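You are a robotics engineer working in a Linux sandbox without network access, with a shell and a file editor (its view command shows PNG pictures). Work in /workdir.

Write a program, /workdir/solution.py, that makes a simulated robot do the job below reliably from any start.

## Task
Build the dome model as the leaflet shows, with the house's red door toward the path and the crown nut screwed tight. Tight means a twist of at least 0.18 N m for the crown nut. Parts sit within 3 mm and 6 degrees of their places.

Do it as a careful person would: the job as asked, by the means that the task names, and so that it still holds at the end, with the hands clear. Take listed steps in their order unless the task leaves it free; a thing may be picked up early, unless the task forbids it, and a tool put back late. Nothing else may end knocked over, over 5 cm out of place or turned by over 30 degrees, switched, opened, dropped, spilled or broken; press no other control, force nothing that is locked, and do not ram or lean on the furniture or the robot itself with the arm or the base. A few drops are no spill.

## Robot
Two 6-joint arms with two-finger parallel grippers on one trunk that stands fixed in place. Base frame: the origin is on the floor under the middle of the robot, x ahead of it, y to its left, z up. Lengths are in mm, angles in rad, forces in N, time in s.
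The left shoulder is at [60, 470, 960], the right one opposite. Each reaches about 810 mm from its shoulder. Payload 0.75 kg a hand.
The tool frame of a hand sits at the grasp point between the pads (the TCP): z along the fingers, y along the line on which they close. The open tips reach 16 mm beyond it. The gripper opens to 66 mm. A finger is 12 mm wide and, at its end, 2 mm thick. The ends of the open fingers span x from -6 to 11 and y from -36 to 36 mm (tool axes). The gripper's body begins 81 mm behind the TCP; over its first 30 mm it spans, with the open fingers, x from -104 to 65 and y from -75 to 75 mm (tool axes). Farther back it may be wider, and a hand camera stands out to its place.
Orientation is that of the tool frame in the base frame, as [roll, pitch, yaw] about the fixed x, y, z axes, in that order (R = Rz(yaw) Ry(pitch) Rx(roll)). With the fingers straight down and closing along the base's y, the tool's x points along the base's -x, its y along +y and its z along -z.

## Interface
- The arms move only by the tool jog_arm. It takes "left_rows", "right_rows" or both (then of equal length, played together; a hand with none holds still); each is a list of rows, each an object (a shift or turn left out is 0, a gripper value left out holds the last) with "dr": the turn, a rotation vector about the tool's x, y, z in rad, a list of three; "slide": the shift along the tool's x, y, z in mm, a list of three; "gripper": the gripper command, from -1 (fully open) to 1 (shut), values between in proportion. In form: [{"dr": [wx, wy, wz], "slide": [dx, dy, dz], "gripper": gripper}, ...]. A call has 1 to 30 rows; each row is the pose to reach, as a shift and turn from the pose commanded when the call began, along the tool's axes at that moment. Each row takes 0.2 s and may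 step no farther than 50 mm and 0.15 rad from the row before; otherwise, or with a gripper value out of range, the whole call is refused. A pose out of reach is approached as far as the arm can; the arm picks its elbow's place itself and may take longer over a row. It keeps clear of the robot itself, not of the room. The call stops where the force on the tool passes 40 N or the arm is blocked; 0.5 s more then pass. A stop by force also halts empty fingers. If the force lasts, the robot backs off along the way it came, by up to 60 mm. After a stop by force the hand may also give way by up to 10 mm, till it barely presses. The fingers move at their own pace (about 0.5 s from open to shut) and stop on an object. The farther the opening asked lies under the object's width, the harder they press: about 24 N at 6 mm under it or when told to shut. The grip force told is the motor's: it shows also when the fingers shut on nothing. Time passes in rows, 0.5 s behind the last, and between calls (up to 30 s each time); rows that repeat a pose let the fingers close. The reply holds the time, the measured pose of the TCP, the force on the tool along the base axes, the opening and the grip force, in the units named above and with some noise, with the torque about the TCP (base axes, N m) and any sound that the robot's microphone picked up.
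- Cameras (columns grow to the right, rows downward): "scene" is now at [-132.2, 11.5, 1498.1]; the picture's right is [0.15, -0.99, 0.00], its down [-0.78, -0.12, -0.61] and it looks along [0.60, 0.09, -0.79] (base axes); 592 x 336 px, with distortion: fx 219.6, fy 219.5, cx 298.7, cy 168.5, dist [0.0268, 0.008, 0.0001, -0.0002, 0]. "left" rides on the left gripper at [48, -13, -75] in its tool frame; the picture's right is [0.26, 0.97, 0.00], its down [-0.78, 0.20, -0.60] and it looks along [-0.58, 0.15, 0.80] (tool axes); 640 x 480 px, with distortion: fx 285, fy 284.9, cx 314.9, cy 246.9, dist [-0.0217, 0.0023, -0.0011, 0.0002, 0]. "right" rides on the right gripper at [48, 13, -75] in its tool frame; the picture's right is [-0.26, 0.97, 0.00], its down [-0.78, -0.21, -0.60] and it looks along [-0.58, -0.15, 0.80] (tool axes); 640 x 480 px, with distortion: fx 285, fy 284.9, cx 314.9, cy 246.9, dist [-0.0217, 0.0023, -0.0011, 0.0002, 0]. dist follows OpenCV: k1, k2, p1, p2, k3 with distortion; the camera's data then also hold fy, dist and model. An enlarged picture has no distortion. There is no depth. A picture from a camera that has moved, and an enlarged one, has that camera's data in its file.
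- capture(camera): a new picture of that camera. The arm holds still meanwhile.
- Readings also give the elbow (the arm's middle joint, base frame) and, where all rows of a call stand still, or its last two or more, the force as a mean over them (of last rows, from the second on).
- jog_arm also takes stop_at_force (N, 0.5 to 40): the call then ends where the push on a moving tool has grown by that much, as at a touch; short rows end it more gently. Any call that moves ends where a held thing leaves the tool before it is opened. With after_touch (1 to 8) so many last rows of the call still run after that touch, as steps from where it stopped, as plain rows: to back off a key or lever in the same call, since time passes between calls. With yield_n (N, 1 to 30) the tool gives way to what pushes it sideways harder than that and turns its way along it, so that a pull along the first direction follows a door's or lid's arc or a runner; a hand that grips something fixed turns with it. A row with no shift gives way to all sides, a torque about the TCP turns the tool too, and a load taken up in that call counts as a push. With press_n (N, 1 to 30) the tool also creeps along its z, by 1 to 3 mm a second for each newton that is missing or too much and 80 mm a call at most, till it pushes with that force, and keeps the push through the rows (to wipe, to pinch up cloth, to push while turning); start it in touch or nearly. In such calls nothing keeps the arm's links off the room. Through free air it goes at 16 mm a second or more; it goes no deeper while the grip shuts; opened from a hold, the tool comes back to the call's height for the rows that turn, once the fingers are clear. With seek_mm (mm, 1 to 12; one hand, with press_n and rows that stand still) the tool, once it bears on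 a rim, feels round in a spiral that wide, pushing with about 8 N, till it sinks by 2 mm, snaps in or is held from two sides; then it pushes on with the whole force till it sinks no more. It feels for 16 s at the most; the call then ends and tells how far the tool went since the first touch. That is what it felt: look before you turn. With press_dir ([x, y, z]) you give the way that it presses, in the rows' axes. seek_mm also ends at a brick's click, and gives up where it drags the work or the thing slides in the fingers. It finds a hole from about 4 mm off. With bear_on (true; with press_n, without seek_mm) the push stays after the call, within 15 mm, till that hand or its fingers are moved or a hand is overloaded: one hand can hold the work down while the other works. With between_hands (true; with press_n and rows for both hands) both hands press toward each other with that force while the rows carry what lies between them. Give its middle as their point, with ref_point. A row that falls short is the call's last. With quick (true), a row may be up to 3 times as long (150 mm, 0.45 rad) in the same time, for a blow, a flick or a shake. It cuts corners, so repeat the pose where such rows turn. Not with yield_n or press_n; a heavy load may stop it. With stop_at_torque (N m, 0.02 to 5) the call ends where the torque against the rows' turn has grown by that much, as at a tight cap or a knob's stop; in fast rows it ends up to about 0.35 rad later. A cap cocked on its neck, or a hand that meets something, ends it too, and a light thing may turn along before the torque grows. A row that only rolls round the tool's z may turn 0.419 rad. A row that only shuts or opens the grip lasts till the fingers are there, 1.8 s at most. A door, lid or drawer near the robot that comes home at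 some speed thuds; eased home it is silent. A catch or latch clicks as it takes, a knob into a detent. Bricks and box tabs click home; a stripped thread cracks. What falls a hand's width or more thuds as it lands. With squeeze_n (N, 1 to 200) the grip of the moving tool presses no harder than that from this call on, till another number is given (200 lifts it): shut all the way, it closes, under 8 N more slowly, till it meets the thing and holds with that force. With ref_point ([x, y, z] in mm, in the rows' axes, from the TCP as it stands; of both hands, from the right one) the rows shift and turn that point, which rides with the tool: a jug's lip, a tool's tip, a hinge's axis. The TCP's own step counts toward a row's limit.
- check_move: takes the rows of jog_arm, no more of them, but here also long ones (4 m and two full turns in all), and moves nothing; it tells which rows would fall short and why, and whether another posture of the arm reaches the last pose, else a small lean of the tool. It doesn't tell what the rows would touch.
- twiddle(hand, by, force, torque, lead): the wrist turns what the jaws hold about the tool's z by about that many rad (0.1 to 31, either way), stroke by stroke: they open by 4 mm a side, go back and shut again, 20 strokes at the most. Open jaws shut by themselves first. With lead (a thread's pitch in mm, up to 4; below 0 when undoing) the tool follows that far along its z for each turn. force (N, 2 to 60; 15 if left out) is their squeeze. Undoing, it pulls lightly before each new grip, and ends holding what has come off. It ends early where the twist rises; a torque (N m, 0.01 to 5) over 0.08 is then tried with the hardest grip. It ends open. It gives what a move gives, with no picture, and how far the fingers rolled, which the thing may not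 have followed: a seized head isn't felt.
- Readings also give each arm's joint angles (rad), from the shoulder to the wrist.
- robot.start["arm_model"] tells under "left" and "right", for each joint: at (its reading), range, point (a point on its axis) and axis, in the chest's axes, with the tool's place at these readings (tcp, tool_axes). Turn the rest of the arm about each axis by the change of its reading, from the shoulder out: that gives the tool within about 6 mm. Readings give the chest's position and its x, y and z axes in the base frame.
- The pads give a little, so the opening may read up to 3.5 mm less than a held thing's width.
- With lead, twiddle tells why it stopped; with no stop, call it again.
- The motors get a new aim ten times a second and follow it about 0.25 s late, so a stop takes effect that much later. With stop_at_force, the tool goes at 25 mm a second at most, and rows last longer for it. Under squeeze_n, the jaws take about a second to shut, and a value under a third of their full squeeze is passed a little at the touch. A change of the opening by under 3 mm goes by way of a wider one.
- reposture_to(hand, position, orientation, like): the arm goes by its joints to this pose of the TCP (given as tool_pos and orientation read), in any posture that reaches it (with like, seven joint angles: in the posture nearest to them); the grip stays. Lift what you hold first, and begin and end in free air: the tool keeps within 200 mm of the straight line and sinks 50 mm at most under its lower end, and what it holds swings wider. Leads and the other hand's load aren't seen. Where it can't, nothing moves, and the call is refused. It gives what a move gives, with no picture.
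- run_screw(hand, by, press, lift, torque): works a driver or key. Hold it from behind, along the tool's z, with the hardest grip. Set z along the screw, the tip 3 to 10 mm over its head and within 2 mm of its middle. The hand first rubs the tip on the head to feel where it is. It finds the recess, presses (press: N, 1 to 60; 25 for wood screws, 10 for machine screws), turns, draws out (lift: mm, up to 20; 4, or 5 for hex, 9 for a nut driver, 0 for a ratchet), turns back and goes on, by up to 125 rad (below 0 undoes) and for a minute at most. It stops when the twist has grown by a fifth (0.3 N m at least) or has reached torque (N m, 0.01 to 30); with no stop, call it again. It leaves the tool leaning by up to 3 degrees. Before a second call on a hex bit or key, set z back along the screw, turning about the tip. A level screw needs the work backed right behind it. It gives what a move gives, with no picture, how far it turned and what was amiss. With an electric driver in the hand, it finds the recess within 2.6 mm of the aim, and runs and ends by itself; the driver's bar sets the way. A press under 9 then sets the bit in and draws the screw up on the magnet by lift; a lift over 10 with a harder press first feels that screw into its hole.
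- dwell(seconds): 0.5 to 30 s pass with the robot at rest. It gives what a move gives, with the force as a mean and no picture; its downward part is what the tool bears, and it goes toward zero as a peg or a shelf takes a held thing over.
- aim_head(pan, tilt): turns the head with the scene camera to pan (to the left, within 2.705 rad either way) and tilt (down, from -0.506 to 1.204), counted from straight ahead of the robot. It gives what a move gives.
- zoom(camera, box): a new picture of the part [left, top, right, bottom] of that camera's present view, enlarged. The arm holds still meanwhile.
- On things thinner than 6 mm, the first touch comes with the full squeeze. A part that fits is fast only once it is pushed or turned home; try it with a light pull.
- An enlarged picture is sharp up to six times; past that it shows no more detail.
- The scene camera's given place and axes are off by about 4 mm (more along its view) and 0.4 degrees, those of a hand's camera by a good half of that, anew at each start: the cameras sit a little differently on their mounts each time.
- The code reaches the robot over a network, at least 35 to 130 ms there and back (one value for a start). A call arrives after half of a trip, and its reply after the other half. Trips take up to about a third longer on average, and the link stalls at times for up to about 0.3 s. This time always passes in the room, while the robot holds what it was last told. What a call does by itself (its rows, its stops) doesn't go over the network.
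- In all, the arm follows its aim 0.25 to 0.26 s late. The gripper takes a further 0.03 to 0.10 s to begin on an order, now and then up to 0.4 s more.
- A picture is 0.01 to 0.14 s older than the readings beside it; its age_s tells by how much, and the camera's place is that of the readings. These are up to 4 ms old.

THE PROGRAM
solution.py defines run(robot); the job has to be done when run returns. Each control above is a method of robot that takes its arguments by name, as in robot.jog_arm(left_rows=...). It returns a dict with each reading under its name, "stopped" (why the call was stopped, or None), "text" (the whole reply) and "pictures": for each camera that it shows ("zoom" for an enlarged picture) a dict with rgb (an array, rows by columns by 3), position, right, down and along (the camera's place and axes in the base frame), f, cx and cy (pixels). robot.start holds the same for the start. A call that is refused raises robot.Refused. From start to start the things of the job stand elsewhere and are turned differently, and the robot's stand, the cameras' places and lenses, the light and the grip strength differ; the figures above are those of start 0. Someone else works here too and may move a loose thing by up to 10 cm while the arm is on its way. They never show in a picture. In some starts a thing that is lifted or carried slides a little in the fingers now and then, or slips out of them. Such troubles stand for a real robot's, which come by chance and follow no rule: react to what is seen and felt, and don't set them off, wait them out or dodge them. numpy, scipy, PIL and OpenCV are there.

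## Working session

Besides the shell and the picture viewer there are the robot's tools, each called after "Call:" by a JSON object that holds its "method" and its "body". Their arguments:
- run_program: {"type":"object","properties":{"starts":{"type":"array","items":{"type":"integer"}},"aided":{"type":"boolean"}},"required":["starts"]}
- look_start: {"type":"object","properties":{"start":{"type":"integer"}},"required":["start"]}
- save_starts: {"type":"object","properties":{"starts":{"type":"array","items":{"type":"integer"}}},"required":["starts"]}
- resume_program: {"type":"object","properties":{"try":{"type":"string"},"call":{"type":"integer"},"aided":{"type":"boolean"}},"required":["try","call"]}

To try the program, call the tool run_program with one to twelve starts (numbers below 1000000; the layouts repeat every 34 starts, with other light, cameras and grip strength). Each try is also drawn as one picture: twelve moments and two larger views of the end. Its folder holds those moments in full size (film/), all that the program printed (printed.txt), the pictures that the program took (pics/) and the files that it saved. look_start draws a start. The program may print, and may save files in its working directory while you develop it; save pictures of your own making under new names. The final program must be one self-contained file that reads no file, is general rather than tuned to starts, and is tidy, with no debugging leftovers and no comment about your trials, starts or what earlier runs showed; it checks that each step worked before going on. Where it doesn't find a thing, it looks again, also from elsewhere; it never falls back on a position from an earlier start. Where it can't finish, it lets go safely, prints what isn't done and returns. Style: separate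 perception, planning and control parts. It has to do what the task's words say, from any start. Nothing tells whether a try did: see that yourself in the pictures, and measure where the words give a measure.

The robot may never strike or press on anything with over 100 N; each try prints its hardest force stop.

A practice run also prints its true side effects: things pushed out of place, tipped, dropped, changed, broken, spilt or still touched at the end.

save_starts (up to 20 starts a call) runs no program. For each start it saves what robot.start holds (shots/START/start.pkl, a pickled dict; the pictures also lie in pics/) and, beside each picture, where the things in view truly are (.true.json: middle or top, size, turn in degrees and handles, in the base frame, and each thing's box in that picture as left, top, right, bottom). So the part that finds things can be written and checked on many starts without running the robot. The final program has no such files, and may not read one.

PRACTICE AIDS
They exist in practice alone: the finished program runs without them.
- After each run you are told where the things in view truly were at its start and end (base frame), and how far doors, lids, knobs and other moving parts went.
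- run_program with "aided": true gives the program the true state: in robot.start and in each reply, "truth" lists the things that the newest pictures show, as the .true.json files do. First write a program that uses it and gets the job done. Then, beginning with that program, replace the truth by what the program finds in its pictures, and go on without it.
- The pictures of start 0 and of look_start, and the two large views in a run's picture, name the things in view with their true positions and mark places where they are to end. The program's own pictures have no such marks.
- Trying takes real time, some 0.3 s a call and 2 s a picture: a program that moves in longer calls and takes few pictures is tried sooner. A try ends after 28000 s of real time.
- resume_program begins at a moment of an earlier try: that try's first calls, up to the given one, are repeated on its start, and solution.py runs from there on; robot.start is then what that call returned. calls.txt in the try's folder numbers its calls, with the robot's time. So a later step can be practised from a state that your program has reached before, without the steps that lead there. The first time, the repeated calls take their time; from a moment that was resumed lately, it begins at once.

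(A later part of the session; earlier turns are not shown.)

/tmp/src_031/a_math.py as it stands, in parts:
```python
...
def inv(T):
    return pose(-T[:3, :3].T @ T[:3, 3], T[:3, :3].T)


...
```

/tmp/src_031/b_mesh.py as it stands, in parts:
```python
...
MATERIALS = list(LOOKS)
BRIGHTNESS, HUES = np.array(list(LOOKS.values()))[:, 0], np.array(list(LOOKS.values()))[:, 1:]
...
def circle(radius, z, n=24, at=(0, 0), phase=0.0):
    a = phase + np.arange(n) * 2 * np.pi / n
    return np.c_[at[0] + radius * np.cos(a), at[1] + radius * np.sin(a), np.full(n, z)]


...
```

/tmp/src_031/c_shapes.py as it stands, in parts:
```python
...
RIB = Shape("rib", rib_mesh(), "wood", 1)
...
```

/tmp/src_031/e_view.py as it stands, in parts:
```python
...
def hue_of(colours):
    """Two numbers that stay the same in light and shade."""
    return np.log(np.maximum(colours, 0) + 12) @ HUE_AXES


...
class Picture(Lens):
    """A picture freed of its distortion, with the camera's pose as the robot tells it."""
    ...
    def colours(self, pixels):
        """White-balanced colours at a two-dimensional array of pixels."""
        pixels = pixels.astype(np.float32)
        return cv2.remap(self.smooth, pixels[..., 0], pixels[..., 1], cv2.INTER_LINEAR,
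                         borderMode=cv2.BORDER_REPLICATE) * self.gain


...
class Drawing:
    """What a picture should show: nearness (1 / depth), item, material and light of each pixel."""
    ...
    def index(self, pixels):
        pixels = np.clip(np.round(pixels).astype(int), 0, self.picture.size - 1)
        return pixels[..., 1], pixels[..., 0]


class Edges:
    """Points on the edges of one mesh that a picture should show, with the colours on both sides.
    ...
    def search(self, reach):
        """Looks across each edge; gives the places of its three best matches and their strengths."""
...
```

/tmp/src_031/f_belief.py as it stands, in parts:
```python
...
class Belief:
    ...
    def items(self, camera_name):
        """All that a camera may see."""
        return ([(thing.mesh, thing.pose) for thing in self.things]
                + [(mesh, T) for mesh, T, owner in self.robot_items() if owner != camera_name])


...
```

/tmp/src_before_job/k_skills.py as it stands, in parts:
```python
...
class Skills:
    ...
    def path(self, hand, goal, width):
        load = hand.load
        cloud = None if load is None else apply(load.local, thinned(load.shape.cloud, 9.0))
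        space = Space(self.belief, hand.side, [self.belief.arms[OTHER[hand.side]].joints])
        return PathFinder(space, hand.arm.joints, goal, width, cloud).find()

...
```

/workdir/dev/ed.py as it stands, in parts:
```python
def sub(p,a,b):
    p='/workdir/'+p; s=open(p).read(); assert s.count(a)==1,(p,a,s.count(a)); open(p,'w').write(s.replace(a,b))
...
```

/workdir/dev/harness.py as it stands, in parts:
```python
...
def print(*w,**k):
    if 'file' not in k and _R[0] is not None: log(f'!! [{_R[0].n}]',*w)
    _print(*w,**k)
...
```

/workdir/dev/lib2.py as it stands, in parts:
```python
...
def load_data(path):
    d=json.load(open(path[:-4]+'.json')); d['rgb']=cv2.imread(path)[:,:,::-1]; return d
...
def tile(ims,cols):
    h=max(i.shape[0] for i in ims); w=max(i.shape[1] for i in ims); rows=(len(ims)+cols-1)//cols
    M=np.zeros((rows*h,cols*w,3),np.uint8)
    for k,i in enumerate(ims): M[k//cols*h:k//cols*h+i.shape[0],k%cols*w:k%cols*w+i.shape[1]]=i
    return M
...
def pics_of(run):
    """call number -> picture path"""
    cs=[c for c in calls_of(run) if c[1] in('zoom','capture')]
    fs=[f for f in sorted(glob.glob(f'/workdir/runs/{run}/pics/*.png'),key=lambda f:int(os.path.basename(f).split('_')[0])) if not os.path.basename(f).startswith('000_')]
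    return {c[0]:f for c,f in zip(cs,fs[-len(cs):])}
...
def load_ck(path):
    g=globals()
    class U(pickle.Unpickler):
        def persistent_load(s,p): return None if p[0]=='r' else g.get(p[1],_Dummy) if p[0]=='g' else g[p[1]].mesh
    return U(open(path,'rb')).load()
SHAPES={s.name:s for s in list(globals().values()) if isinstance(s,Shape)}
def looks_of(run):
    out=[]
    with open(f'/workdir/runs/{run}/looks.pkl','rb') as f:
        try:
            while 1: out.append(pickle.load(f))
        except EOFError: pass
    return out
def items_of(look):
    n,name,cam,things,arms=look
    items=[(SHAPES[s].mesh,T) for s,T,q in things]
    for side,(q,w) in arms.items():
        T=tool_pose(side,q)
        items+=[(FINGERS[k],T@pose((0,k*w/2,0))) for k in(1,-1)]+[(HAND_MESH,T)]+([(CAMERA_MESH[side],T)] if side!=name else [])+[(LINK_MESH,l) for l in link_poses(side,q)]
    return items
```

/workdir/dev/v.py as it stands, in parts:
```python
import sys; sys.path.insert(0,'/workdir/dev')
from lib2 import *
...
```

```bash
cd /workdir; cat src/c_shapes.py; sed -n 1,40p src/a_math.py; cat dev/harness.py
```

```text
# The model's measures. Heights of the base count from the table, those of a part from its underside.
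TURF, BASE_RADIUS, PLATE = 18.0, 145.0, 9.0
FRAME_AT, TREE_AT = (-62.0, 0.0), ((33.0, 56.0), (33.0, -56.0))
RIB_RADIUS, RIB_INNER, RIB_OUTER, RIB_CENTRE = 118.0, 111.0, 125.0, 15.4
RIB_TURNS = np.arange(30, 360, 60) * DEG
STUD_TOP, THREAD_START, THREAD_END, PITCH = 151.0, 144.15, 138.2, 1.0
RACK_PITCH = 37.0
RACK_PLATES = (((-24.8, -117), (112.2, 150.7)), ((-138.7, -107.5), (-89.9, 111.1)))


def base_mesh():
    """The round base; its path points along -x."""
    mesh = Mesh().lathe([(BASE_RADIUS, 0), (BASE_RADIUS, TURF), (140, TURF)], "wood", 72, top="turf")
    mesh.socket(hex_hole(16.8), 4, TURF, 42, "orange")
    for turn in RIB_TURNS:
        mesh.socket(square_hole(14.8, 6.8), 4, TURF, 32, "orange", pose(RIB_RADIUS * heading(turn), rot_z(turn)))
    for at in TREE_AT:
        mesh.socket(round_hole(4.4), 3.6, TURF, 30.5, "bark", pose((*at, 0)))
    mesh.socket(square_hole(34.8, 46.8), 3, TURF, 23.5, "steel", pose((*FRAME_AT, 0)))
    z = TURF + 0.3
    return mesh.patch([[-82.5, 7.6, z], [-139, 14, z], [-139, -14, z], [-82.5, -7.6, z]], "sand").done()


def rack_mesh():
    """The rack, with the holder strip before it. The ribs stand along its y axis, their tops toward +x."""
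    mesh = Mesh()
    for low, high in RACK_PLATES:
        mesh.box((*low, 0), (*high, PLATE), "plate")
    mesh.box((91.3, -107.2, 119.5), (103.3, 107.2, 129.6), "wood")
    for y in (-102.5, 102.5):
        mesh.box((91.3, y - 4.3, PLATE), (103.3, y + 4.3, 119.5), "wood")
    for k in range(6):
        mesh.socket(square_hole(15.5, 7.5), 4, PLATE, 20.5, "steel", pose((0, (k - 2.5) * RACK_PITCH, 0)))
    for y in (82.1, 22.1):
        mesh.socket(round_hole(4.8), 4, PLATE, 20.5, "steel", pose((-114.3, y, 0)))
    return mesh.socket(hex_hole(18), 4, PLATE, 25, "steel", pose((-114.3, -55.2, 0))).done()


def house_mesh():
    """The house; its door is on the side that faces -y."""
    outline = square_hole(38.8, 26.8)
    rings = [outline(3.6, 0), outline(3.6, 32), outline(1.5, 32), outline(0, 30.5), outline(0, 25)]
    mesh = Mesh().loft(rings, "yellow", True, True)
    for x0, x1, z0, z1, material in ((-5.5, 5.5, 7, 25.5, "red"), (10.3, 18.4, 16.2, 24.3, "glass"),
                                     (-18.4, -10.3, 16.2, 24.3, "glass")):
        mesh.patch([[x0, -17.3, z0], [x1, -17.3, z0], [x1, -17.3, z1], [x0, -17.3, z1]], material)
    return mesh.done()


def roof_mesh():
    def gable(x):
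        return [[x, -20, 6.5], [x, 20, 6.5], [x, 20, 11], [x, 1, 26], [x, -1, 26], [x, -20, 11]]
    mesh = Mesh().loft([gable(-25), gable(25)], "tile", True, True)
    return mesh.loft([rectangle(38, 26, 0), rectangle(38, 26, 6.5)], "tile", True).done()


def tree_mesh():
    profile = [(4, 0), (4, 25.6), (5.6, 25.6), (13.1, 32.6), (13.1, 46.8), (9.2, 55.7), (3.3, 61)]
    return Mesh().lathe(profile, ["bark"] + ["leaf"] * 5, 20, bottom=True, top=True).done()


def mast_mesh():
    """The mast; the wedges between the slots of its hub stand over the corners of its foot."""
    def wedge(gap, z):
        half = 30 * DEG - np.arcsin(gap / 27)
        return np.array([[2 * gap, 0, z]] + [27 * heading(a) + z * UP for a in np.linspace(-half, half, 4)])
    mesh = Mesh().loft([hexagon(16, 0), hexagon(16, 28.5)], "orange", True, True)
    mesh.lathe([(7, 28.5), (7, 118)], "wood", 20)
    mesh.lathe([(27, 118), (27, 122.5)], "orange", 36, bottom=True, top=True)
    mesh.lathe([(9.5, 122.5), (9.5, 136.4)], "orange", 20, top=True)
    mesh.lathe([(3, 136.4), (3, 149.5), (2, 151)], "steel", 12, top=True)
    for k in range(6):
        T = pose(R=rot_z(k * 60 * DEG))
        mesh.loft([apply(T, wedge(*at)) for at in ((3.4, 122.5), (3.4, 132.3), (5.05, 136.4))], "orange", top=True)
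    return mesh.done()


def rib_point(radius, angle):
    """A point in the plane of a rib, whose origin is under its foot and whose x points away from the mast."""
    return np.array([radius * np.cos(angle) - RIB_RADIUS, 0.0, RIB_CENTRE + radius * np.sin(angle)])


def rib_mesh():
    knob, ledge = 24.3 * DEG, 34.2 * DEG
    cuts = [(np.array([-x, 0, z]), np.array([x, 0, z])) for x, z in ((5.5, 0), (7, 1.5))]
    cuts += [(rib_point(RIB_INNER, a), rib_point(RIB_OUTER, a)) for a in np.linspace(0, knob, 6)]
    cuts.append((rib_point(RIB_INNER, (knob + ledge) / 2), np.array([-3.0, 0, rib_point(RIB_OUTER, ledge)[2]])))
    cuts += [(rib_point(RIB_INNER, a), np.minimum(rib_point(RIB_OUTER, b), 138))
             for a, b in np.linspace((ledge, ledge), np.arccos([10.8 / RIB_INNER, 10.8 / RIB_OUTER]), 11)]
    half = np.array([0, 3.0, 0])
    return Mesh().loft([[o - half, o + half, i + half, i - half] for i, o in cuts], "wood", True, True).done()


def hoop_mesh():
    return Mesh().lathe([(104.7, 0), (112, 0), (112, 12), (104.7, 12), (104.7, 0)], "pink", 72).done()


def nut_mesh():
    profile = [(3.3, 0), (19, 0), (19, 4), (12.9, 4), (12.9, 16), (3.3, 16), (3.3, 0)]
    return Mesh().lathe(profile, ["brass"] * 5 + ["hole"], 30).done()


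class Shape:
    """A kind of thing. It looks the same after 1 / symmetry of a turn about z (0: after any turn)."""

    def __init__(self, name, mesh, material, symmetry):
        self.name, self.mesh, self.material, self.symmetry = name, mesh, material, symmetry
        self.cloud = surface_points(mesh, 4.0)
        self.centre = (mesh.points.min(0) + mesh.points.max(0)) / 2
        self.radius = float(np.linalg.norm(mesh.points - self.centre, axis=1).max())


BASE = Shape("base", base_mesh(), "turf", 1)
RACK = Shape("rack", rack_mesh(), "wood", 1)
HOUSE = Shape("house", house_mesh(), "yellow", 1)
ROOF = Shape("roof", roof_mesh(), "tile", 2)
TREE = Shape("tree", tree_mesh(), "leaf", 0)
MAST = Shape("mast", mast_mesh(), "orange", 6)
RIB = Shape("rib", rib_mesh(), "wood", 1)
HOOP = Shape("hoop", hoop_mesh(), "pink", 0)
NUT = Shape("nut", nut_mesh(), "brass", 0)
KIT = [BASE, RACK, HOOP, TREE, TREE, MAST, HOUSE, ROOF, NUT] + 6 * [RIB]


def finger_mesh(sign):
    """One finger in the tool's frame, with its inner tip at y = 0."""
    cuts = ((-78, -15, 22, 8, 26), (-60, -15, 22, 8, 26), (-59, -27, 27, 8, 25.7), (-50, -26.4, 29, 7.2, 25.7),
            (-39, -22.3, 22, 6, 25.7), (-33.8, -20.3, 18.4, 5.5, 23.4), (15.6, -1.85, 8.75, 0.23, 1.08))
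    rings = [np.array([[x1, y0, z], [x1, y1, z], [x0, y1, z], [x0, y0, z]], float) for z, x0, x1, y0, y1 in cuts]
    rings = [ring[::sign] * (1, sign, 1) for ring in rings]
    return Mesh().loft(rings, ["robot"] * 5 + ["finger"], True, True).done()


FINGERS = {sign: finger_mesh(sign) for sign in (1, -1)}
PAD = np.array([3.0, 0.0, 9.0])

# Boxes round the rest of a hand, in the tool's frame: rails, bracket, rear camera, wrist.
HAND_BOXES = (((-24, -75, -112), (22, 75, -77)), ((-66, -22, -135), (28, 22, -88)),
              ((-107, -25, -140), (-60, 25, -88)), ((-30, -32, -215), (30, 32, -108)))


def camera_box(side):
    y = -13 if side == "left" else 13
    return (20, y - 13, -92), (63, y + 13, -61)


def boxes_mesh(boxes):
    mesh = Mesh()
    for low, high in boxes:
        mesh.box(low, high, "robot")
    return mesh.done()


HAND_MESH = boxes_mesh(HAND_BOXES)
CAMERA_MESH = {side: boxes_mesh([camera_box(side)]) for side in ("left", "right")}
LINK_MESH = boxes_mesh([((-28, -34, -20), (28, 34, 320))])
"""Builds the dome model: house, roof, trees, mast, ribs, hoop and crown nut.

The file has four parts: geometry (frames, shapes, the arm), perception (fitting
the shapes to pictures), planning (grasps and paths) and control (moves and the job).
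Lengths are in mm, angles in rad, poses are 4 x 4 matrices in the robot's base frame.
"""
import functools
import itertools
import re
import re

import cv2
import numpy as np
from scipy.spatial import ConvexHull, cKDTree
from scipy.spatial.transform import Rotation

cv2.setNumThreads(1)

# =============================================================================
# Geometry: frames
# =============================================================================

DEG = np.pi / 180
UP = np.array([0.0, 0.0, 1.0])


def norm(v):
    return float(np.linalg.norm(v))


def unit(v):
    v = np.asarray(v, float)
    return v / (np.linalg.norm(v, axis=-1, keepdims=True) + 1e-12)


def wrap(angle, period=2 * np.pi):
    return (angle + period / 2) % period - period / 2


def skew(v):
# ---- dev harness (not part of the final program)
import pickle as _pickle, glob as _glob, json as _json, os as _os, time as _time, traceback as _tb
np.set_printoptions(precision=2, suppress=True, linewidth=220)
NAMES={'plywood rib':RIB,'model tree':TREE,'dome mast':MAST,'model house':HOUSE,'house roof':ROOF,'pink hoop':HOOP,'crown nut':NUT}
OVERLAYS=CHECKPOINTS=True; CK=None; _LOG=[None]; _R=[None]
def log(*w):
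    if _LOG[0] is None: _LOG[0]=open('log.txt','w',1)
    print(*w,file=_LOG[0])
_print=print
def print(*w,**k):
    if 'file' not in k and _R[0] is not None: log(f'!! [{_R[0].n}]',*w)
    _print(*w,**k)
class Logged:
    def __init__(s,robot,first=0): s.r=robot; s.start=robot.start; s.Refused=robot.Refused; s.n=first; s.f=open('calls.pkl','wb'); _R[0]=s
    def __getattr__(s,name):
        def f(**a):
            t=_time.time(); r=getattr(s.r,name)(**a); s.n+=1
            _pickle.dump((s.n,name,a,{k:v for k,v in r.items() if k!='pictures'},_time.time()-t),s.f); s.f.flush()
            odd=[l for l in r.get('text','').split('\n') if 'sound' in l or 'heard' in l]
            if odd or r.get('stopped'): log(f'   [{s.n}] !',r.get('stopped'),*odd)
            return r
        return f
def _globals_by_id():
    d={}
    for k,v in list(globals().items()):
        if isinstance(v,Shape): d[id(v)]=('g',k); d[id(v.mesh)]=('m',k)
        elif isinstance(v,type) and v.__module__==Shape.__module__: d[id(v)]=('g',k)
    return d
def checkpoint(robot,state,tag):
    ids=_globals_by_id()
    class P(_pickle.Pickler):
        def persistent_id(s,o): return ('r',) if o is robot else ids.get(id(o))
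    keep={k:(l.rgb,l.smooth) for k,l in state.eyes.lenses.items()}
    for l in state.eyes.lenses.values(): l.rgb=l.smooth=None
    if CHECKPOINTS:
        with open(f'ck_{robot.n}.pkl','wb') as f: P(f).dump(state)
    for k,l in state.eyes.lenses.items(): l.rgb,l.smooth=keep[k]
    log(f'== checkpoint {robot.n} {tag}')
def load_checkpoint(robot,path):
    class U(_pickle.Unpickler):
        def persistent_load(s,p): return robot if p[0]=='r' else globals()[p[1]] if p[0]=='g' else globals()[p[1]].mesh
    robot.n=int(path.split('ck_')[-1][:-4]); return U(open(path,'rb')).load()
def _overlay(pic,cam,items,gamma=0.8):
    dr=Drawing(pic,cam,items); im=(255*(pic.rgb[:,:,::-1]/255.)**gamma).astype(np.uint8).copy()
    for m,T in items:
        e=Edges(dr,m,inv(cam)@T,spacing=5,most=5000)
        for p in e.pixel: cv2.circle(im,tuple(np.round(p*16).astype(int)),9,(255,255,0),-1,cv2.LINE_AA,4)
    return im
def tw(T): return to_twist(T)*np.r_[1,1,1,[1/DEG]*3]
def _wrap(cls,name,after,before=lambda *a,**k:None):
    old=getattr(cls,name)
    def new(*a,**k):
        b=before(*a,**k); r=old(*a,**k); after(r,b,*a,**k); return r
    setattr(cls,name,new)
def _after_look(f,b,s,name,things,point=None,radius=None):
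    n=_R[0].n
    log(f'   [{n}] look {name}:',' '.join(f'{t.shape.name}:{m.quality:.2f}/{m.plain_count()}' for t,m in f.results.items()))
    _pickle.dump((n,name,f.camera_pose,[(t.shape.name,t.pose,f.results[t].quality if t in f.results else None) for t in s.belief.things],{k:(a.joints,a.width) for k,a in s.belief.arms.items()}),open('looks.pkl','ab'))
_wrap(Eyes,'look',_after_look)
def _show(tag): return lambda r,b,s,*a,**k: log(f'   [{_R[0].n}] {tag}',tw(s.offset),'stray %.1f'%s.place.stray(s.offset),r if r is not None else '')
for _k in('line_up','enter','seat','rock','measure'): _wrap(Insertion,_k,_show(_k))
_wrap(Insertion,'release',lambda r,b,s: log('   placed',s.place.name,tw(s.place.offset(s.thing)),'misfit %.2f'%s.place.misfit(s.thing)))
_wrap(Skills,'see_load',lambda r,b,s,h,*a: log('   in hand',r,tw(pose(-PAD)@h.load.local@inv(b)@pose(PAD)),'w',h.arm.width),lambda s,h,*a:h.load and h.load.local)
_wrap(Skills,'close_on',lambda r,b,s,h,t,hold: log(f'   [{_R[0].n}] grip',h.arm.width,hold.width,s.link.reply[h.side+'_grip_force'],tw(t.local@hold.tool)))
for _k in('pick','onward'): _wrap(Router,_k,lambda r,b,s,*a: log(f'[{_R[0].n}] step',s.thing.shape.name,r.kind,'%.2f'%r.cost,*((r.hold.side,apply(r.hold.tool,PAD),r.hold.width) if r.hold else ()),'%.1fs'%(_time.time()-b)),lambda *a:_time.time())
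_wrap(Screwing,'get_ready',lambda r,b,s: log('   swing',s.swing.side,s.swing.lean/DEG,s.swing.first/DEG,s.swing.last/DEG,s.watcher))
_wrap(Screwing,'stroke',lambda r,b,s,a: log(f'   [{_R[0].n}] stroke %.0f to %.0f twist %.2f w %.1f'%(a/DEG,s.turn/DEG,s.twist,s.hand.arm.width),s.skills.link.reply[s.hand.side+'_grip_force'],apply(s.hand.arm.pose,PAD)-apply(s.tool(s.turn),PAD)))
_wrap(Screwing,'measure',lambda r,b,s,a: log('   nut',r,s.nut.local[2,3].round(2),'mast',tw(s.mast.local)[:5],'base',tw(s.belief.base.local)[[0,1,5]]))
_wrap(Job,'inspect',lambda r,b,s: log('   inspect',*['%s %.2f'%(p.name,p.misfit(t)) for p,t in b.items()]),lambda s:dict(s.filled))
_wrap(Job,'work',lambda *a:None,lambda s: checkpoint(_R[0],s,getattr(s.next_place(),'name','screw')))
_wrap(Job,'recover',lambda *a:None,lambda s: checkpoint(_R[0],s,'recover'))
_admit=admit
def admit(belief,name,picture,thing,guesses):
    r=_admit(belief,name,picture,thing,guesses); log(f'   [{_R[0].n}] admit {name}',thing.shape.name,r,np.array([g[0] for g in guesses]),*((thing.middle,thing.pose[2,:3],round(yaw_of(thing.pose)/DEG)) if r else ())); return r
_run=run
def run(robot):
    robot=Logged(robot)
    try:
        if CK:
            job=load_checkpoint(robot,CK); job.belief.take_readings(robot.start); job.begin=lambda:None
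            if 'resumed' in globals(): resumed(job)
            del job.begin; Job.begin=lambda s:None; job.run(); job.finish()
        else: _run(robot)
    except Exception: log(_tb.format_exc()); raise
```

```bash
cd /workdir; python3 - <<'P'
import sys; sys.path.insert(0,'dev')
from ed import *
sub('src/a_math.py','import re\nimport re\n','import re\n')
P
sed -n 1,40p src/b_mesh.py; cat > /tmp/t1.py <<'P'
import sys; sys.path.insert(0,'/workdir/dev')
from lib2 import *
for run,ns in (('031_start11',(237,238,318,381)),('031_start6',())):
    P=pics_of(run); LK={l[0]:l for l in looks_of(run)}
    for n in ns:
        pic=Picture(load_data(P[n])); it=items_of(LK[n]); dr=Drawing(pic,LK[n][2],it)
        for i,(s,T,q) in enumerate(LK[n][3]):
            if s=='rib' and q is not None and T[2,3]>850:
                m=cv2.erode((dr.item[dr.face]==i).astype(np.uint8),np.ones((3,3)))>0
                c=pic.smooth[m]
                print(run,n,LK[n][1],q,len(c),np.percentile(c,[10,50,90],axis=0).round().tolist(),hue_of(np.median(c,0)), np.median(pic.smooth.reshape(-1,3),0))
print(HUES[MATERIALS.index('wood')])
P
python3 /tmp/t1.py; grep -n "!!" runs/031_start11/log.txt runs/031_start6/log.txt
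```

```text
# =============================================================================
# Geometry: shapes
# =============================================================================

# The look of each material: its brightness where it faces up, and its hue (red against blue, green against both).
LOOKS = {
    "table": (150, 0, 0), "turf": (82, 0.26, 0.43), "wood": (160, 0.54, 0.11), "orange": (130, 1.1, 0.05),
    "bark": (60, 0.42, 0.02), "steel": (135, 0, 0), "sand": (185, 0.38, 0.1), "leaf": (90, -0.05, 0.87),
    "yellow": (150, 1.04, 0.55), "red": (95, 0.9, -0.52), "glass": (55, 0.17, 0.14), "tile": (85, 0.65, -0.08),
    "pink": (140, 0.4, -0.73), "brass": (135, 0.95, 0.37), "plate": (60, -0.04, -0.01), "hole": (22, 0.85, 0.2),
    "robot": (36, 0.03, 0), "finger": (36, 0.04, 0),
}
MATERIALS = list(LOOKS)
BRIGHTNESS, HUES = np.array(list(LOOKS.values()))[:, 0], np.array(list(LOOKS.values()))[:, 1:]


class Mesh:
    """Convex flat faces, counter-clockwise from outside, each of one material."""

    def __init__(self):
        self.points, self.faces, self.materials = [], [], []

    def loft(self, rings, material, bottom=False, top=False):
        """Joins rings of points by quads; material is a name, or one name for each band."""
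        start, n = len(self.points), len(rings[0])
        names = [material] * (len(rings) - 1) if isinstance(material, str) else material
        for ring in rings:
            self.points.extend(np.asarray(ring, float))
        for i, name in enumerate(names):
            a, b = start + i * n, start + (i + 1) * n
            for j in range(n):
                k = (j + 1) % n
                self.add_face([a + j, a + k, b + k, b + j], name)
        if bottom:
            self.add_face(range(start + n - 1, start - 1, -1), names[0])
        if top:
            last = start + (len(rings) - 1) * n
            self.add_face(range(last, last + n), top if isinstance(top, str) else names[-1])
        return self
031_start11 237 right 0.28718970979506947 9608 [[218.0, 178.0, 126.0], [255.0, 210.0, 145.0], [255.0, 236.0, 176.0]] [0.53  0.127] [51.405 43.953 37.685]
031_start11 238 right 0.25940002919516597 9727 [[231.0, 197.0, 140.0], [255.0, 230.0, 159.0], [255.0, 255.0, 193.0]] [0.444 0.197] [57.286 49.174 42.38 ]
031_start11 318 left 0.2485869644454606 8292 [[85.0, 87.0, 54.0], [218.0, 182.0, 132.0], [223.0, 192.0, 142.0]] [0.471 0.107] [71.183 66.633 46.077]
031_start11 381 right 0.2700957739686573 8928 [[186.0, 150.0, 114.0], [255.0, 215.0, 151.0], [255.0, 246.0, 188.0]] [0.495 0.139] [50.922 43.727 37.29 ]
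[0.54 0.11]
runs/031_start11/log.txt:178:!! [238] Setback: the right hand does not see the rib where it was
runs/031_start11/log.txt:235:!! [318] Setback: the left hand does not see the rib where it was
runs/031_start11/log.txt:283:!! [381] Setback: the right hand does not see the rib where it was
runs/031_start11/log.txt:297:!! [398] Setback: the right hand does not see the rib where it was
runs/031_start11/log.txt:596:!! [793] The model is built and the crown nut is tight.
runs/031_start6/log.txt:366:!! [481] Setback: the rib 6 does not sit right
runs/031_start6/log.txt:582:!! [751] The model is built and the crown nut is tight.
```

```bash
cd /workdir; ls runs/031_start11 | head -50; ls runs/031_start11/pics | head -8; cat > /tmp/t1.py <<'P'
import sys; sys.path.insert(0,'/workdir/dev')
from lib2 import *
def gains(run):
    j=load_ck(sorted(glob.glob(f'/workdir/runs/{run}/ck_*.pkl'))[0]); return {k:l.gain for k,l in j.eyes.lenses.items()}
ims=[]
for run,ns in (('031_start11',(237,238,318,381)),):
    P=pics_of(run); LK={l[0]:l for l in looks_of(run)}; G=gains(run); print(G)
    for n in ns:
        pic=Picture(load_data(P[n])); pic.gain=G[LK[n][1]]; it=items_of(LK[n]); dr=Drawing(pic,LK[n][2],it)
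        im=(255*(pic.rgb[:,:,::-1]/255.)**0.6).astype(np.uint8).copy()
        for i,(s,T,q) in enumerate(LK[n][3]):
            if s=='rib' and q is not None and T[2,3]>850:
                e=Edges(dr,RIB.mesh,inv(LK[n][2])@T); pl,st=e.search(4)
                print(n,len(e),e.plain.sum(),st[:,0][e.plain].mean(),np.abs(pl[:,0][e.plain]).mean())
                for p,s_,pp in zip(e.pixel,st[:,0],e.plain):
                    if pp: cv2.circle(im,tuple(np.round(p).astype(int)),2,(0,int(255*s_),int(255*(1-s_))),-1)
                c=pic.colours(e.pixel[:,None]+np.array([-3,3])[:,None]*e.normal[:,None])
                for k in np.flatnonzero(e.plain)[::25]: print('   ',e.hues[k].ravel(),hue_of(c[k]).ravel(),c[k].ravel().round(),st[k,0].round(2))
        ims.append(im)
cv2.imwrite('/tmp/a.png',tile(ims,2))
P
python3 /tmp/t1.py
```

```text
calls.pkl
calls.txt
ck_112.pkl
ck_148.pkl
ck_184.pkl
ck_221.pkl
ck_238.pkl
ck_248.pkl
ck_282.pkl
ck_318.pkl
ck_327.pkl
ck_362.pkl
ck_381.pkl
ck_391.pkl
ck_398.pkl
ck_407.pkl
ck_441.pkl
ck_45.pkl
ck_474.pkl
ck_523.pkl
ck_556.pkl
ck_586.pkl
ck_625.pkl
ck_77.pkl
ck_791.pkl
film
film.png
log.txt
looks.pkl
pics
printed.txt
solution.py
000_left.json
000_left.png
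000_right.json
000_right.png
000_scene.json
000_scene.png
002_left.json
002_left.png
{'left': array([0.901, 0.987, 1.143], dtype=float32), 'right': array([0.925, 1.009, 1.076], dtype=float32), 'scene': array([0.991, 0.989, 1.02 ], dtype=float32)}
237 181 132 0.34393622111639743 40.457075844397764
    [0.54 0.11 0.   0.  ] [ 0.138  0.145  0.149 -0.068] [215. 220. 186.  32.  27.  26.] 0.0
    [0.54 0.11 0.   0.  ] [ 0.222  0.185  0.019 -0.006] [236. 237. 187. 149. 147. 146.] 0.08
    [0.   0.   0.54 0.11] [0.188 0.007 0.185 0.18 ] [101.  91.  81. 236. 241. 194.] 0.0
    [0.54 0.11 0.   0.  ] [ 0.217  0.177  0.011 -0.01 ] [236. 236. 187. 181. 179. 179.] 0.0
    [0.   0.   0.54 0.11] [0.162 0.026 0.636 0.023] [135. 126. 113. 104.  74.  49.] 0.99
    [0.54 0.11 0.   0.  ] [0.42  0.15  0.454 0.144] [236. 209. 151. 235. 204. 145.] 0.0
238 187 141 0.282002038394837 50.051275309227414
    [0.54 0.11 0.   0.  ] [ 0.101  0.158  0.145 -0.075] [219. 231. 197.  36.  31.  30.] 0.0
    [0.04 0.   0.54 0.11] [ 0.289 -0.066  0.198  0.218] [ 45.  35.  30. 234. 243. 189.] 0.0
    [0.   0.   0.54 0.11] [ 0.156 -0.008  0.104  0.198] [122. 111. 102. 235. 253. 210.] 0.0
    [0.54 0.11 0.   0.  ] [ 0.12   0.228  0.008 -0.006] [236. 257. 208. 195. 193. 193.] 0.0
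    [0.   0.   0.54 0.11] [0.139 0.023 0.644 0.048] [155. 146. 133. 115.  83.  55.] 1.0
    [0.54 0.11 0.   0.  ] [ 0.309  0.218  0.025 -0.007] [236. 231. 170. 199. 196. 194.] 0.55
318 149 107 0.19016172249249877 28.111022791353832
    [0.54 0.11 0.   0.  ] [ 0.031 -0.006 -0.133 -0.021] [ 48.  47.  46. 138. 146. 159.] 0.0
    [0.54 0.11 0.   0.  ] [ 0.071 -0.    -0.11  -0.026] [144. 138. 133. 119. 124. 134.] 0.0
    [0.26 0.43 0.54 0.11] [0.288 0.233 0.232 0.07 ] [114. 114.  82. 198. 183. 154.] 0.36
    [0.54 0.11 0.38 0.1 ] [0.191 0.107 0.29  0.268] [155. 150. 126. 106. 109.  76.] 0.0
    [0.26 0.43 0.54 0.11] [0.234 0.067 0.224 0.075] [199. 184. 155. 202. 188. 159.] 0.0
381 169 126 0.2784351319431306 45.843512208343355
    [0.54 0.11 0.   0.  ] [ 0.184  0.179  0.153 -0.052] [221. 225. 182.  35.  30.  28.] 0.0
    [0.04 0.   0.54 0.11] [ 0.114 -0.044  0.348  0.101] [ 47.  42.  41. 218. 194. 150.] 0.0
    [0.   0.   0.54 0.11] [0.16  0.001 0.162 0.143] [112. 102.  94. 220. 222. 185.] 0.0
    [0.54 0.11 0.   0.  ] [0.193 0.186 0.077 0.028] [235. 240. 192. 191. 187. 176.] 0.0
    [0.   0.   0.54 0.11] [0.138 0.027 0.28  0.006] [153. 144. 131. 129. 111.  95.] 1.0
    [0.54 0.11 0.   0.  ] [0.378 0.153 0.346 0.161] [235. 213. 157. 236. 218. 163.] 0.0
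```

View /tmp/a.png

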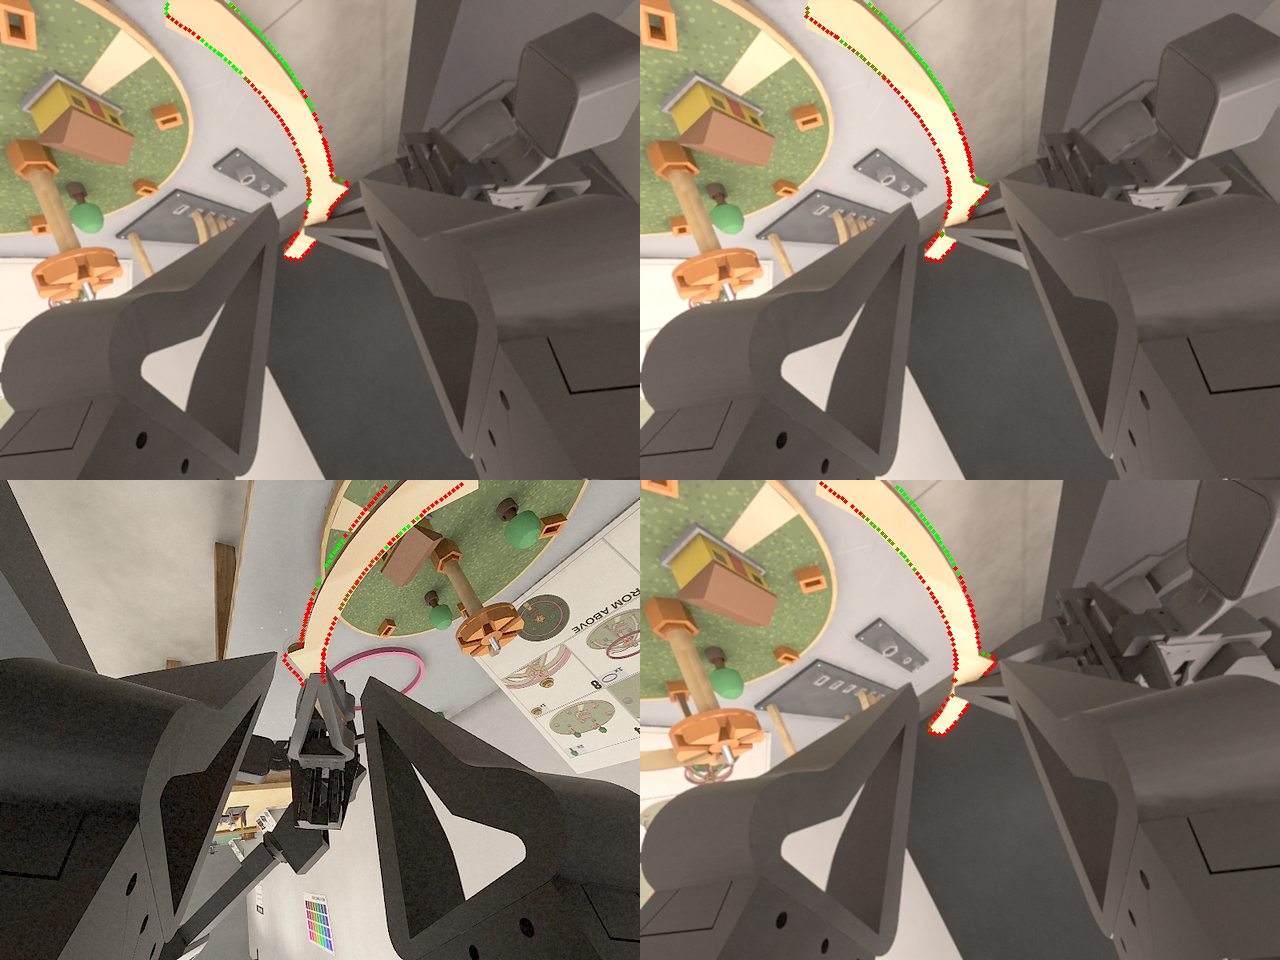

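```bash
cd /workdir; cat > /tmp/t2.py <<'P'
import sys; sys.path.insert(0,'/workdir/dev')
from lib2 import *
def gains(run):
    j=load_ck(sorted(glob.glob(f'/workdir/runs/{run}/ck_*.pkl'))[0]); return {k:l.gain for k,l in j.eyes.lenses.items()}
for st in (1,3,5,6,7,8,9,10,11,12,13,14):
    run=f'031_start{st}'
    P=pics_of(run); LK=looks_of(run); G=gains(run); acc={k:{} for k in G}
    for l in LK[::5]:
        pic=Picture(load_data(P[l[0]])); pic.gain=G[l[1]]; it=items_of(l); dr=Drawing(pic,l[2],it)
        for i,(s,T,q) in enumerate(l[3]):
            if q is not None and q>0.3:
                e=Edges(dr,SHAPES[s].mesh,inv(l[2])@T)
                if not len(e): continue
                c=pic.colours(e.pixel[:,None]+np.array([-3,3])[:,None]*e.normal[:,None])
                for m in('table','wood','turf','orange'):
                    if m=='table' and s not in('base','rack'): continue
                    k=(e.hues==HUES[MATERIALS.index(m)]).all(2)&e.plain[:,None]
                    acc[l[1]].setdefault(m,[]).extend(hue_of(c[k]).tolist())
    for k in G: print(st,k.ljust(5),hue_of(100*G[k]).round(2),*[f'{m}:{np.median(v,0).round(2)}' for m,v in acc[k].items() if len(v)>20])
P
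time python3 /tmp/t2.py
```

```text
1 left  [-0.14 -0.04] table:[-0.11 -0.02] wood:[0.45 0.06] turf:[0.19 0.38] orange:[0.95 0.02]
1 right [-0.03 -0.04] wood:[0.51 0.09] turf:[0.26 0.45] orange:[1.1  0.09] table:[-0.05 -0.  ]
1 scene [ 0.01 -0.05] table:[-0.04  0.01] wood:[0.49 0.09] turf:[0.26 0.44] orange:[1.1  0.05]
3 left  [ 0.   -0.04] table:[-0.09 -0.02] wood:[0.45 0.06] turf:[0.19 0.38] orange:[0.94 0.01]
3 right [-0.03 -0.  ] wood:[0.53 0.1 ] turf:[0.27 0.44] orange:[1.12 0.08] table:[-0.04 -0.  ]
3 scene [-0.01 -0.03] table:[-0.04  0.  ] wood:[0.49 0.09] turf:[0.27 0.43] orange:[1.12 0.05]
5 left  [-0.06 -0.01] table:[-0.11 -0.03] wood:[0.43 0.06] turf:[0.14 0.33] orange:[0.94 0.03]
5 right [-0.    0.02] table:[-0.01  0.  ] wood:[0.55 0.1 ] turf:[0.29 0.43] orange:[1.11 0.05]
5 scene [-0.03  0.01] table:[-0.05 -0.01] wood:[0.49 0.07] turf:[0.26 0.42] orange:[1.12 0.04]
6 left  [-0.02 -0.  ] table:[-0.09 -0.03] wood:[0.44 0.06] turf:[0.19 0.38] orange:[1.   0.01]
6 right [0.09 0.02] table:[-0.01 -0.  ] wood:[0.54 0.09] turf:[0.28 0.41] orange:[1.09 0.02]
6 scene [ 0.08 -0.01] table:[-0.04 -0.  ] wood:[0.5 0.1] turf:[0.26 0.44] orange:[1.09 0.05]
7 left  [-0.2  -0.06] table:[-0.11 -0.02] wood:[0.44 0.07] turf:[0.19 0.38] orange:[0.99 0.02]
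7 right [ 0.02 -0.02] table:[0.02 0.  ] wood:[0.57 0.08] turf:[0.32 0.4 ] orange:[1.1  0.02]
7 scene [-0.15 -0.02] table:[-0.03  0.  ] wood:[0.51 0.07] turf:[0.29 0.45] orange:[1.15 0.04]
8 left  [-0.  0.] table:[0.01 0.  ] wood:[0.57 0.1 ] turf:[0.27 0.37] orange:[1.06 0.05]
8 right [ 0.07 -0.02] wood:[0.56 0.1 ] turf:[0.31 0.44] orange:[1.12 0.05] table:[0.01 0.  ]
8 scene [-0.03  0.  ] table:[-0.04  0.  ] wood:[0.5  0.09] turf:[0.26 0.42] orange:[1.1  0.05]
9 left  [-0.11 -0.04] table:[-0.09 -0.02] wood:[0.46 0.06] turf:[0.17 0.35] orange:[0.96 0.04]
9 right [ 0.04 -0.01] wood:[0.57 0.11] turf:[0.3  0.43] orange:[1.13 0.07] table:[ 0. -0.]
9 scene [-0.07  0.03] table:[-0.03 -0.  ] wood:[0.49 0.08] turf:[0.27 0.42] orange:[1.13 0.04]
10 left  [-0.03 -0.01] table:[ 0.01 -0.  ] wood:[0.56 0.09] turf:[0.26 0.35] orange:[1.04 0.02]
10 right [ 0.03 -0.02] table:[0.01 0.  ] wood:[0.57 0.1 ] turf:[0.31 0.43] orange:[1.12 0.06]
10 scene [ 0.03 -0.03] table:[-0.03  0.  ] wood:[0.51 0.1 ] turf:[0.26 0.42] orange:[1.1  0.04]
11 left  [-0.21 -0.04] table:[-0.1  -0.02] wood:[0.48 0.07] turf:[0.15 0.32] orange:[0.99 0.04]
11 right [-0.14  0.02] wood:[0.54 0.1 ] turf:[0.35 0.44] orange:[1.15 0.07] table:[0.02 0.  ]
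11 scene [-0.03 -0.02] table:[-0.03  0.  ] wood:[0.51 0.09] turf:[0.27 0.44] orange:[1.1  0.05]
12 left  [ 0.01 -0.04] table:[0.02 0.  ] wood:[0.57 0.09] turf:[0.28 0.39] orange:[1.05 0.04]
12 right [ 0.1  -0.03] table:[0.01 0.  ] wood:[0.58 0.09] turf:[0.3  0.43] orange:[1.13 0.04]
12 scene [0.02 0.01] table:[-0.03  0.01] wood:[0.52 0.08] turf:[0.26 0.43] orange:[1.12 0.04]
13 left  [-0.09  0.  ] table:[ 0.01 -0.  ] wood:[0.54 0.08] turf:[0.27 0.37] orange:[1.04 0.05]
13 right [-0.11  0.01] table:[0.01 0.  ] wood:[0.54 0.1 ] turf:[0.33 0.43] orange:[1.09 0.07]
13 scene [-0.12  0.  ] table:[-0.02 -0.  ] wood:[0.5  0.08] turf:[0.29 0.42] orange:[1.12 0.04]
14 left  [ 0.01 -0.02] table:[ 0.02 -0.  ] wood:[0.54 0.09] turf:[0.28 0.39] orange:[1.07 0.06]
14 right [-0.    0.02] table:[0.01 0.  ] wood:[0.57 0.09] turf:[0.32 0.42] orange:[1.13 0.06]
14 scene [ 0.   -0.02] table:[-0.02  0.  ] wood:[0.51 0.1 ] turf:[0.27 0.43] orange:[1.12 0.04]
real	0m19.643s
user	0m18.944s
sys	0m0.365s
```

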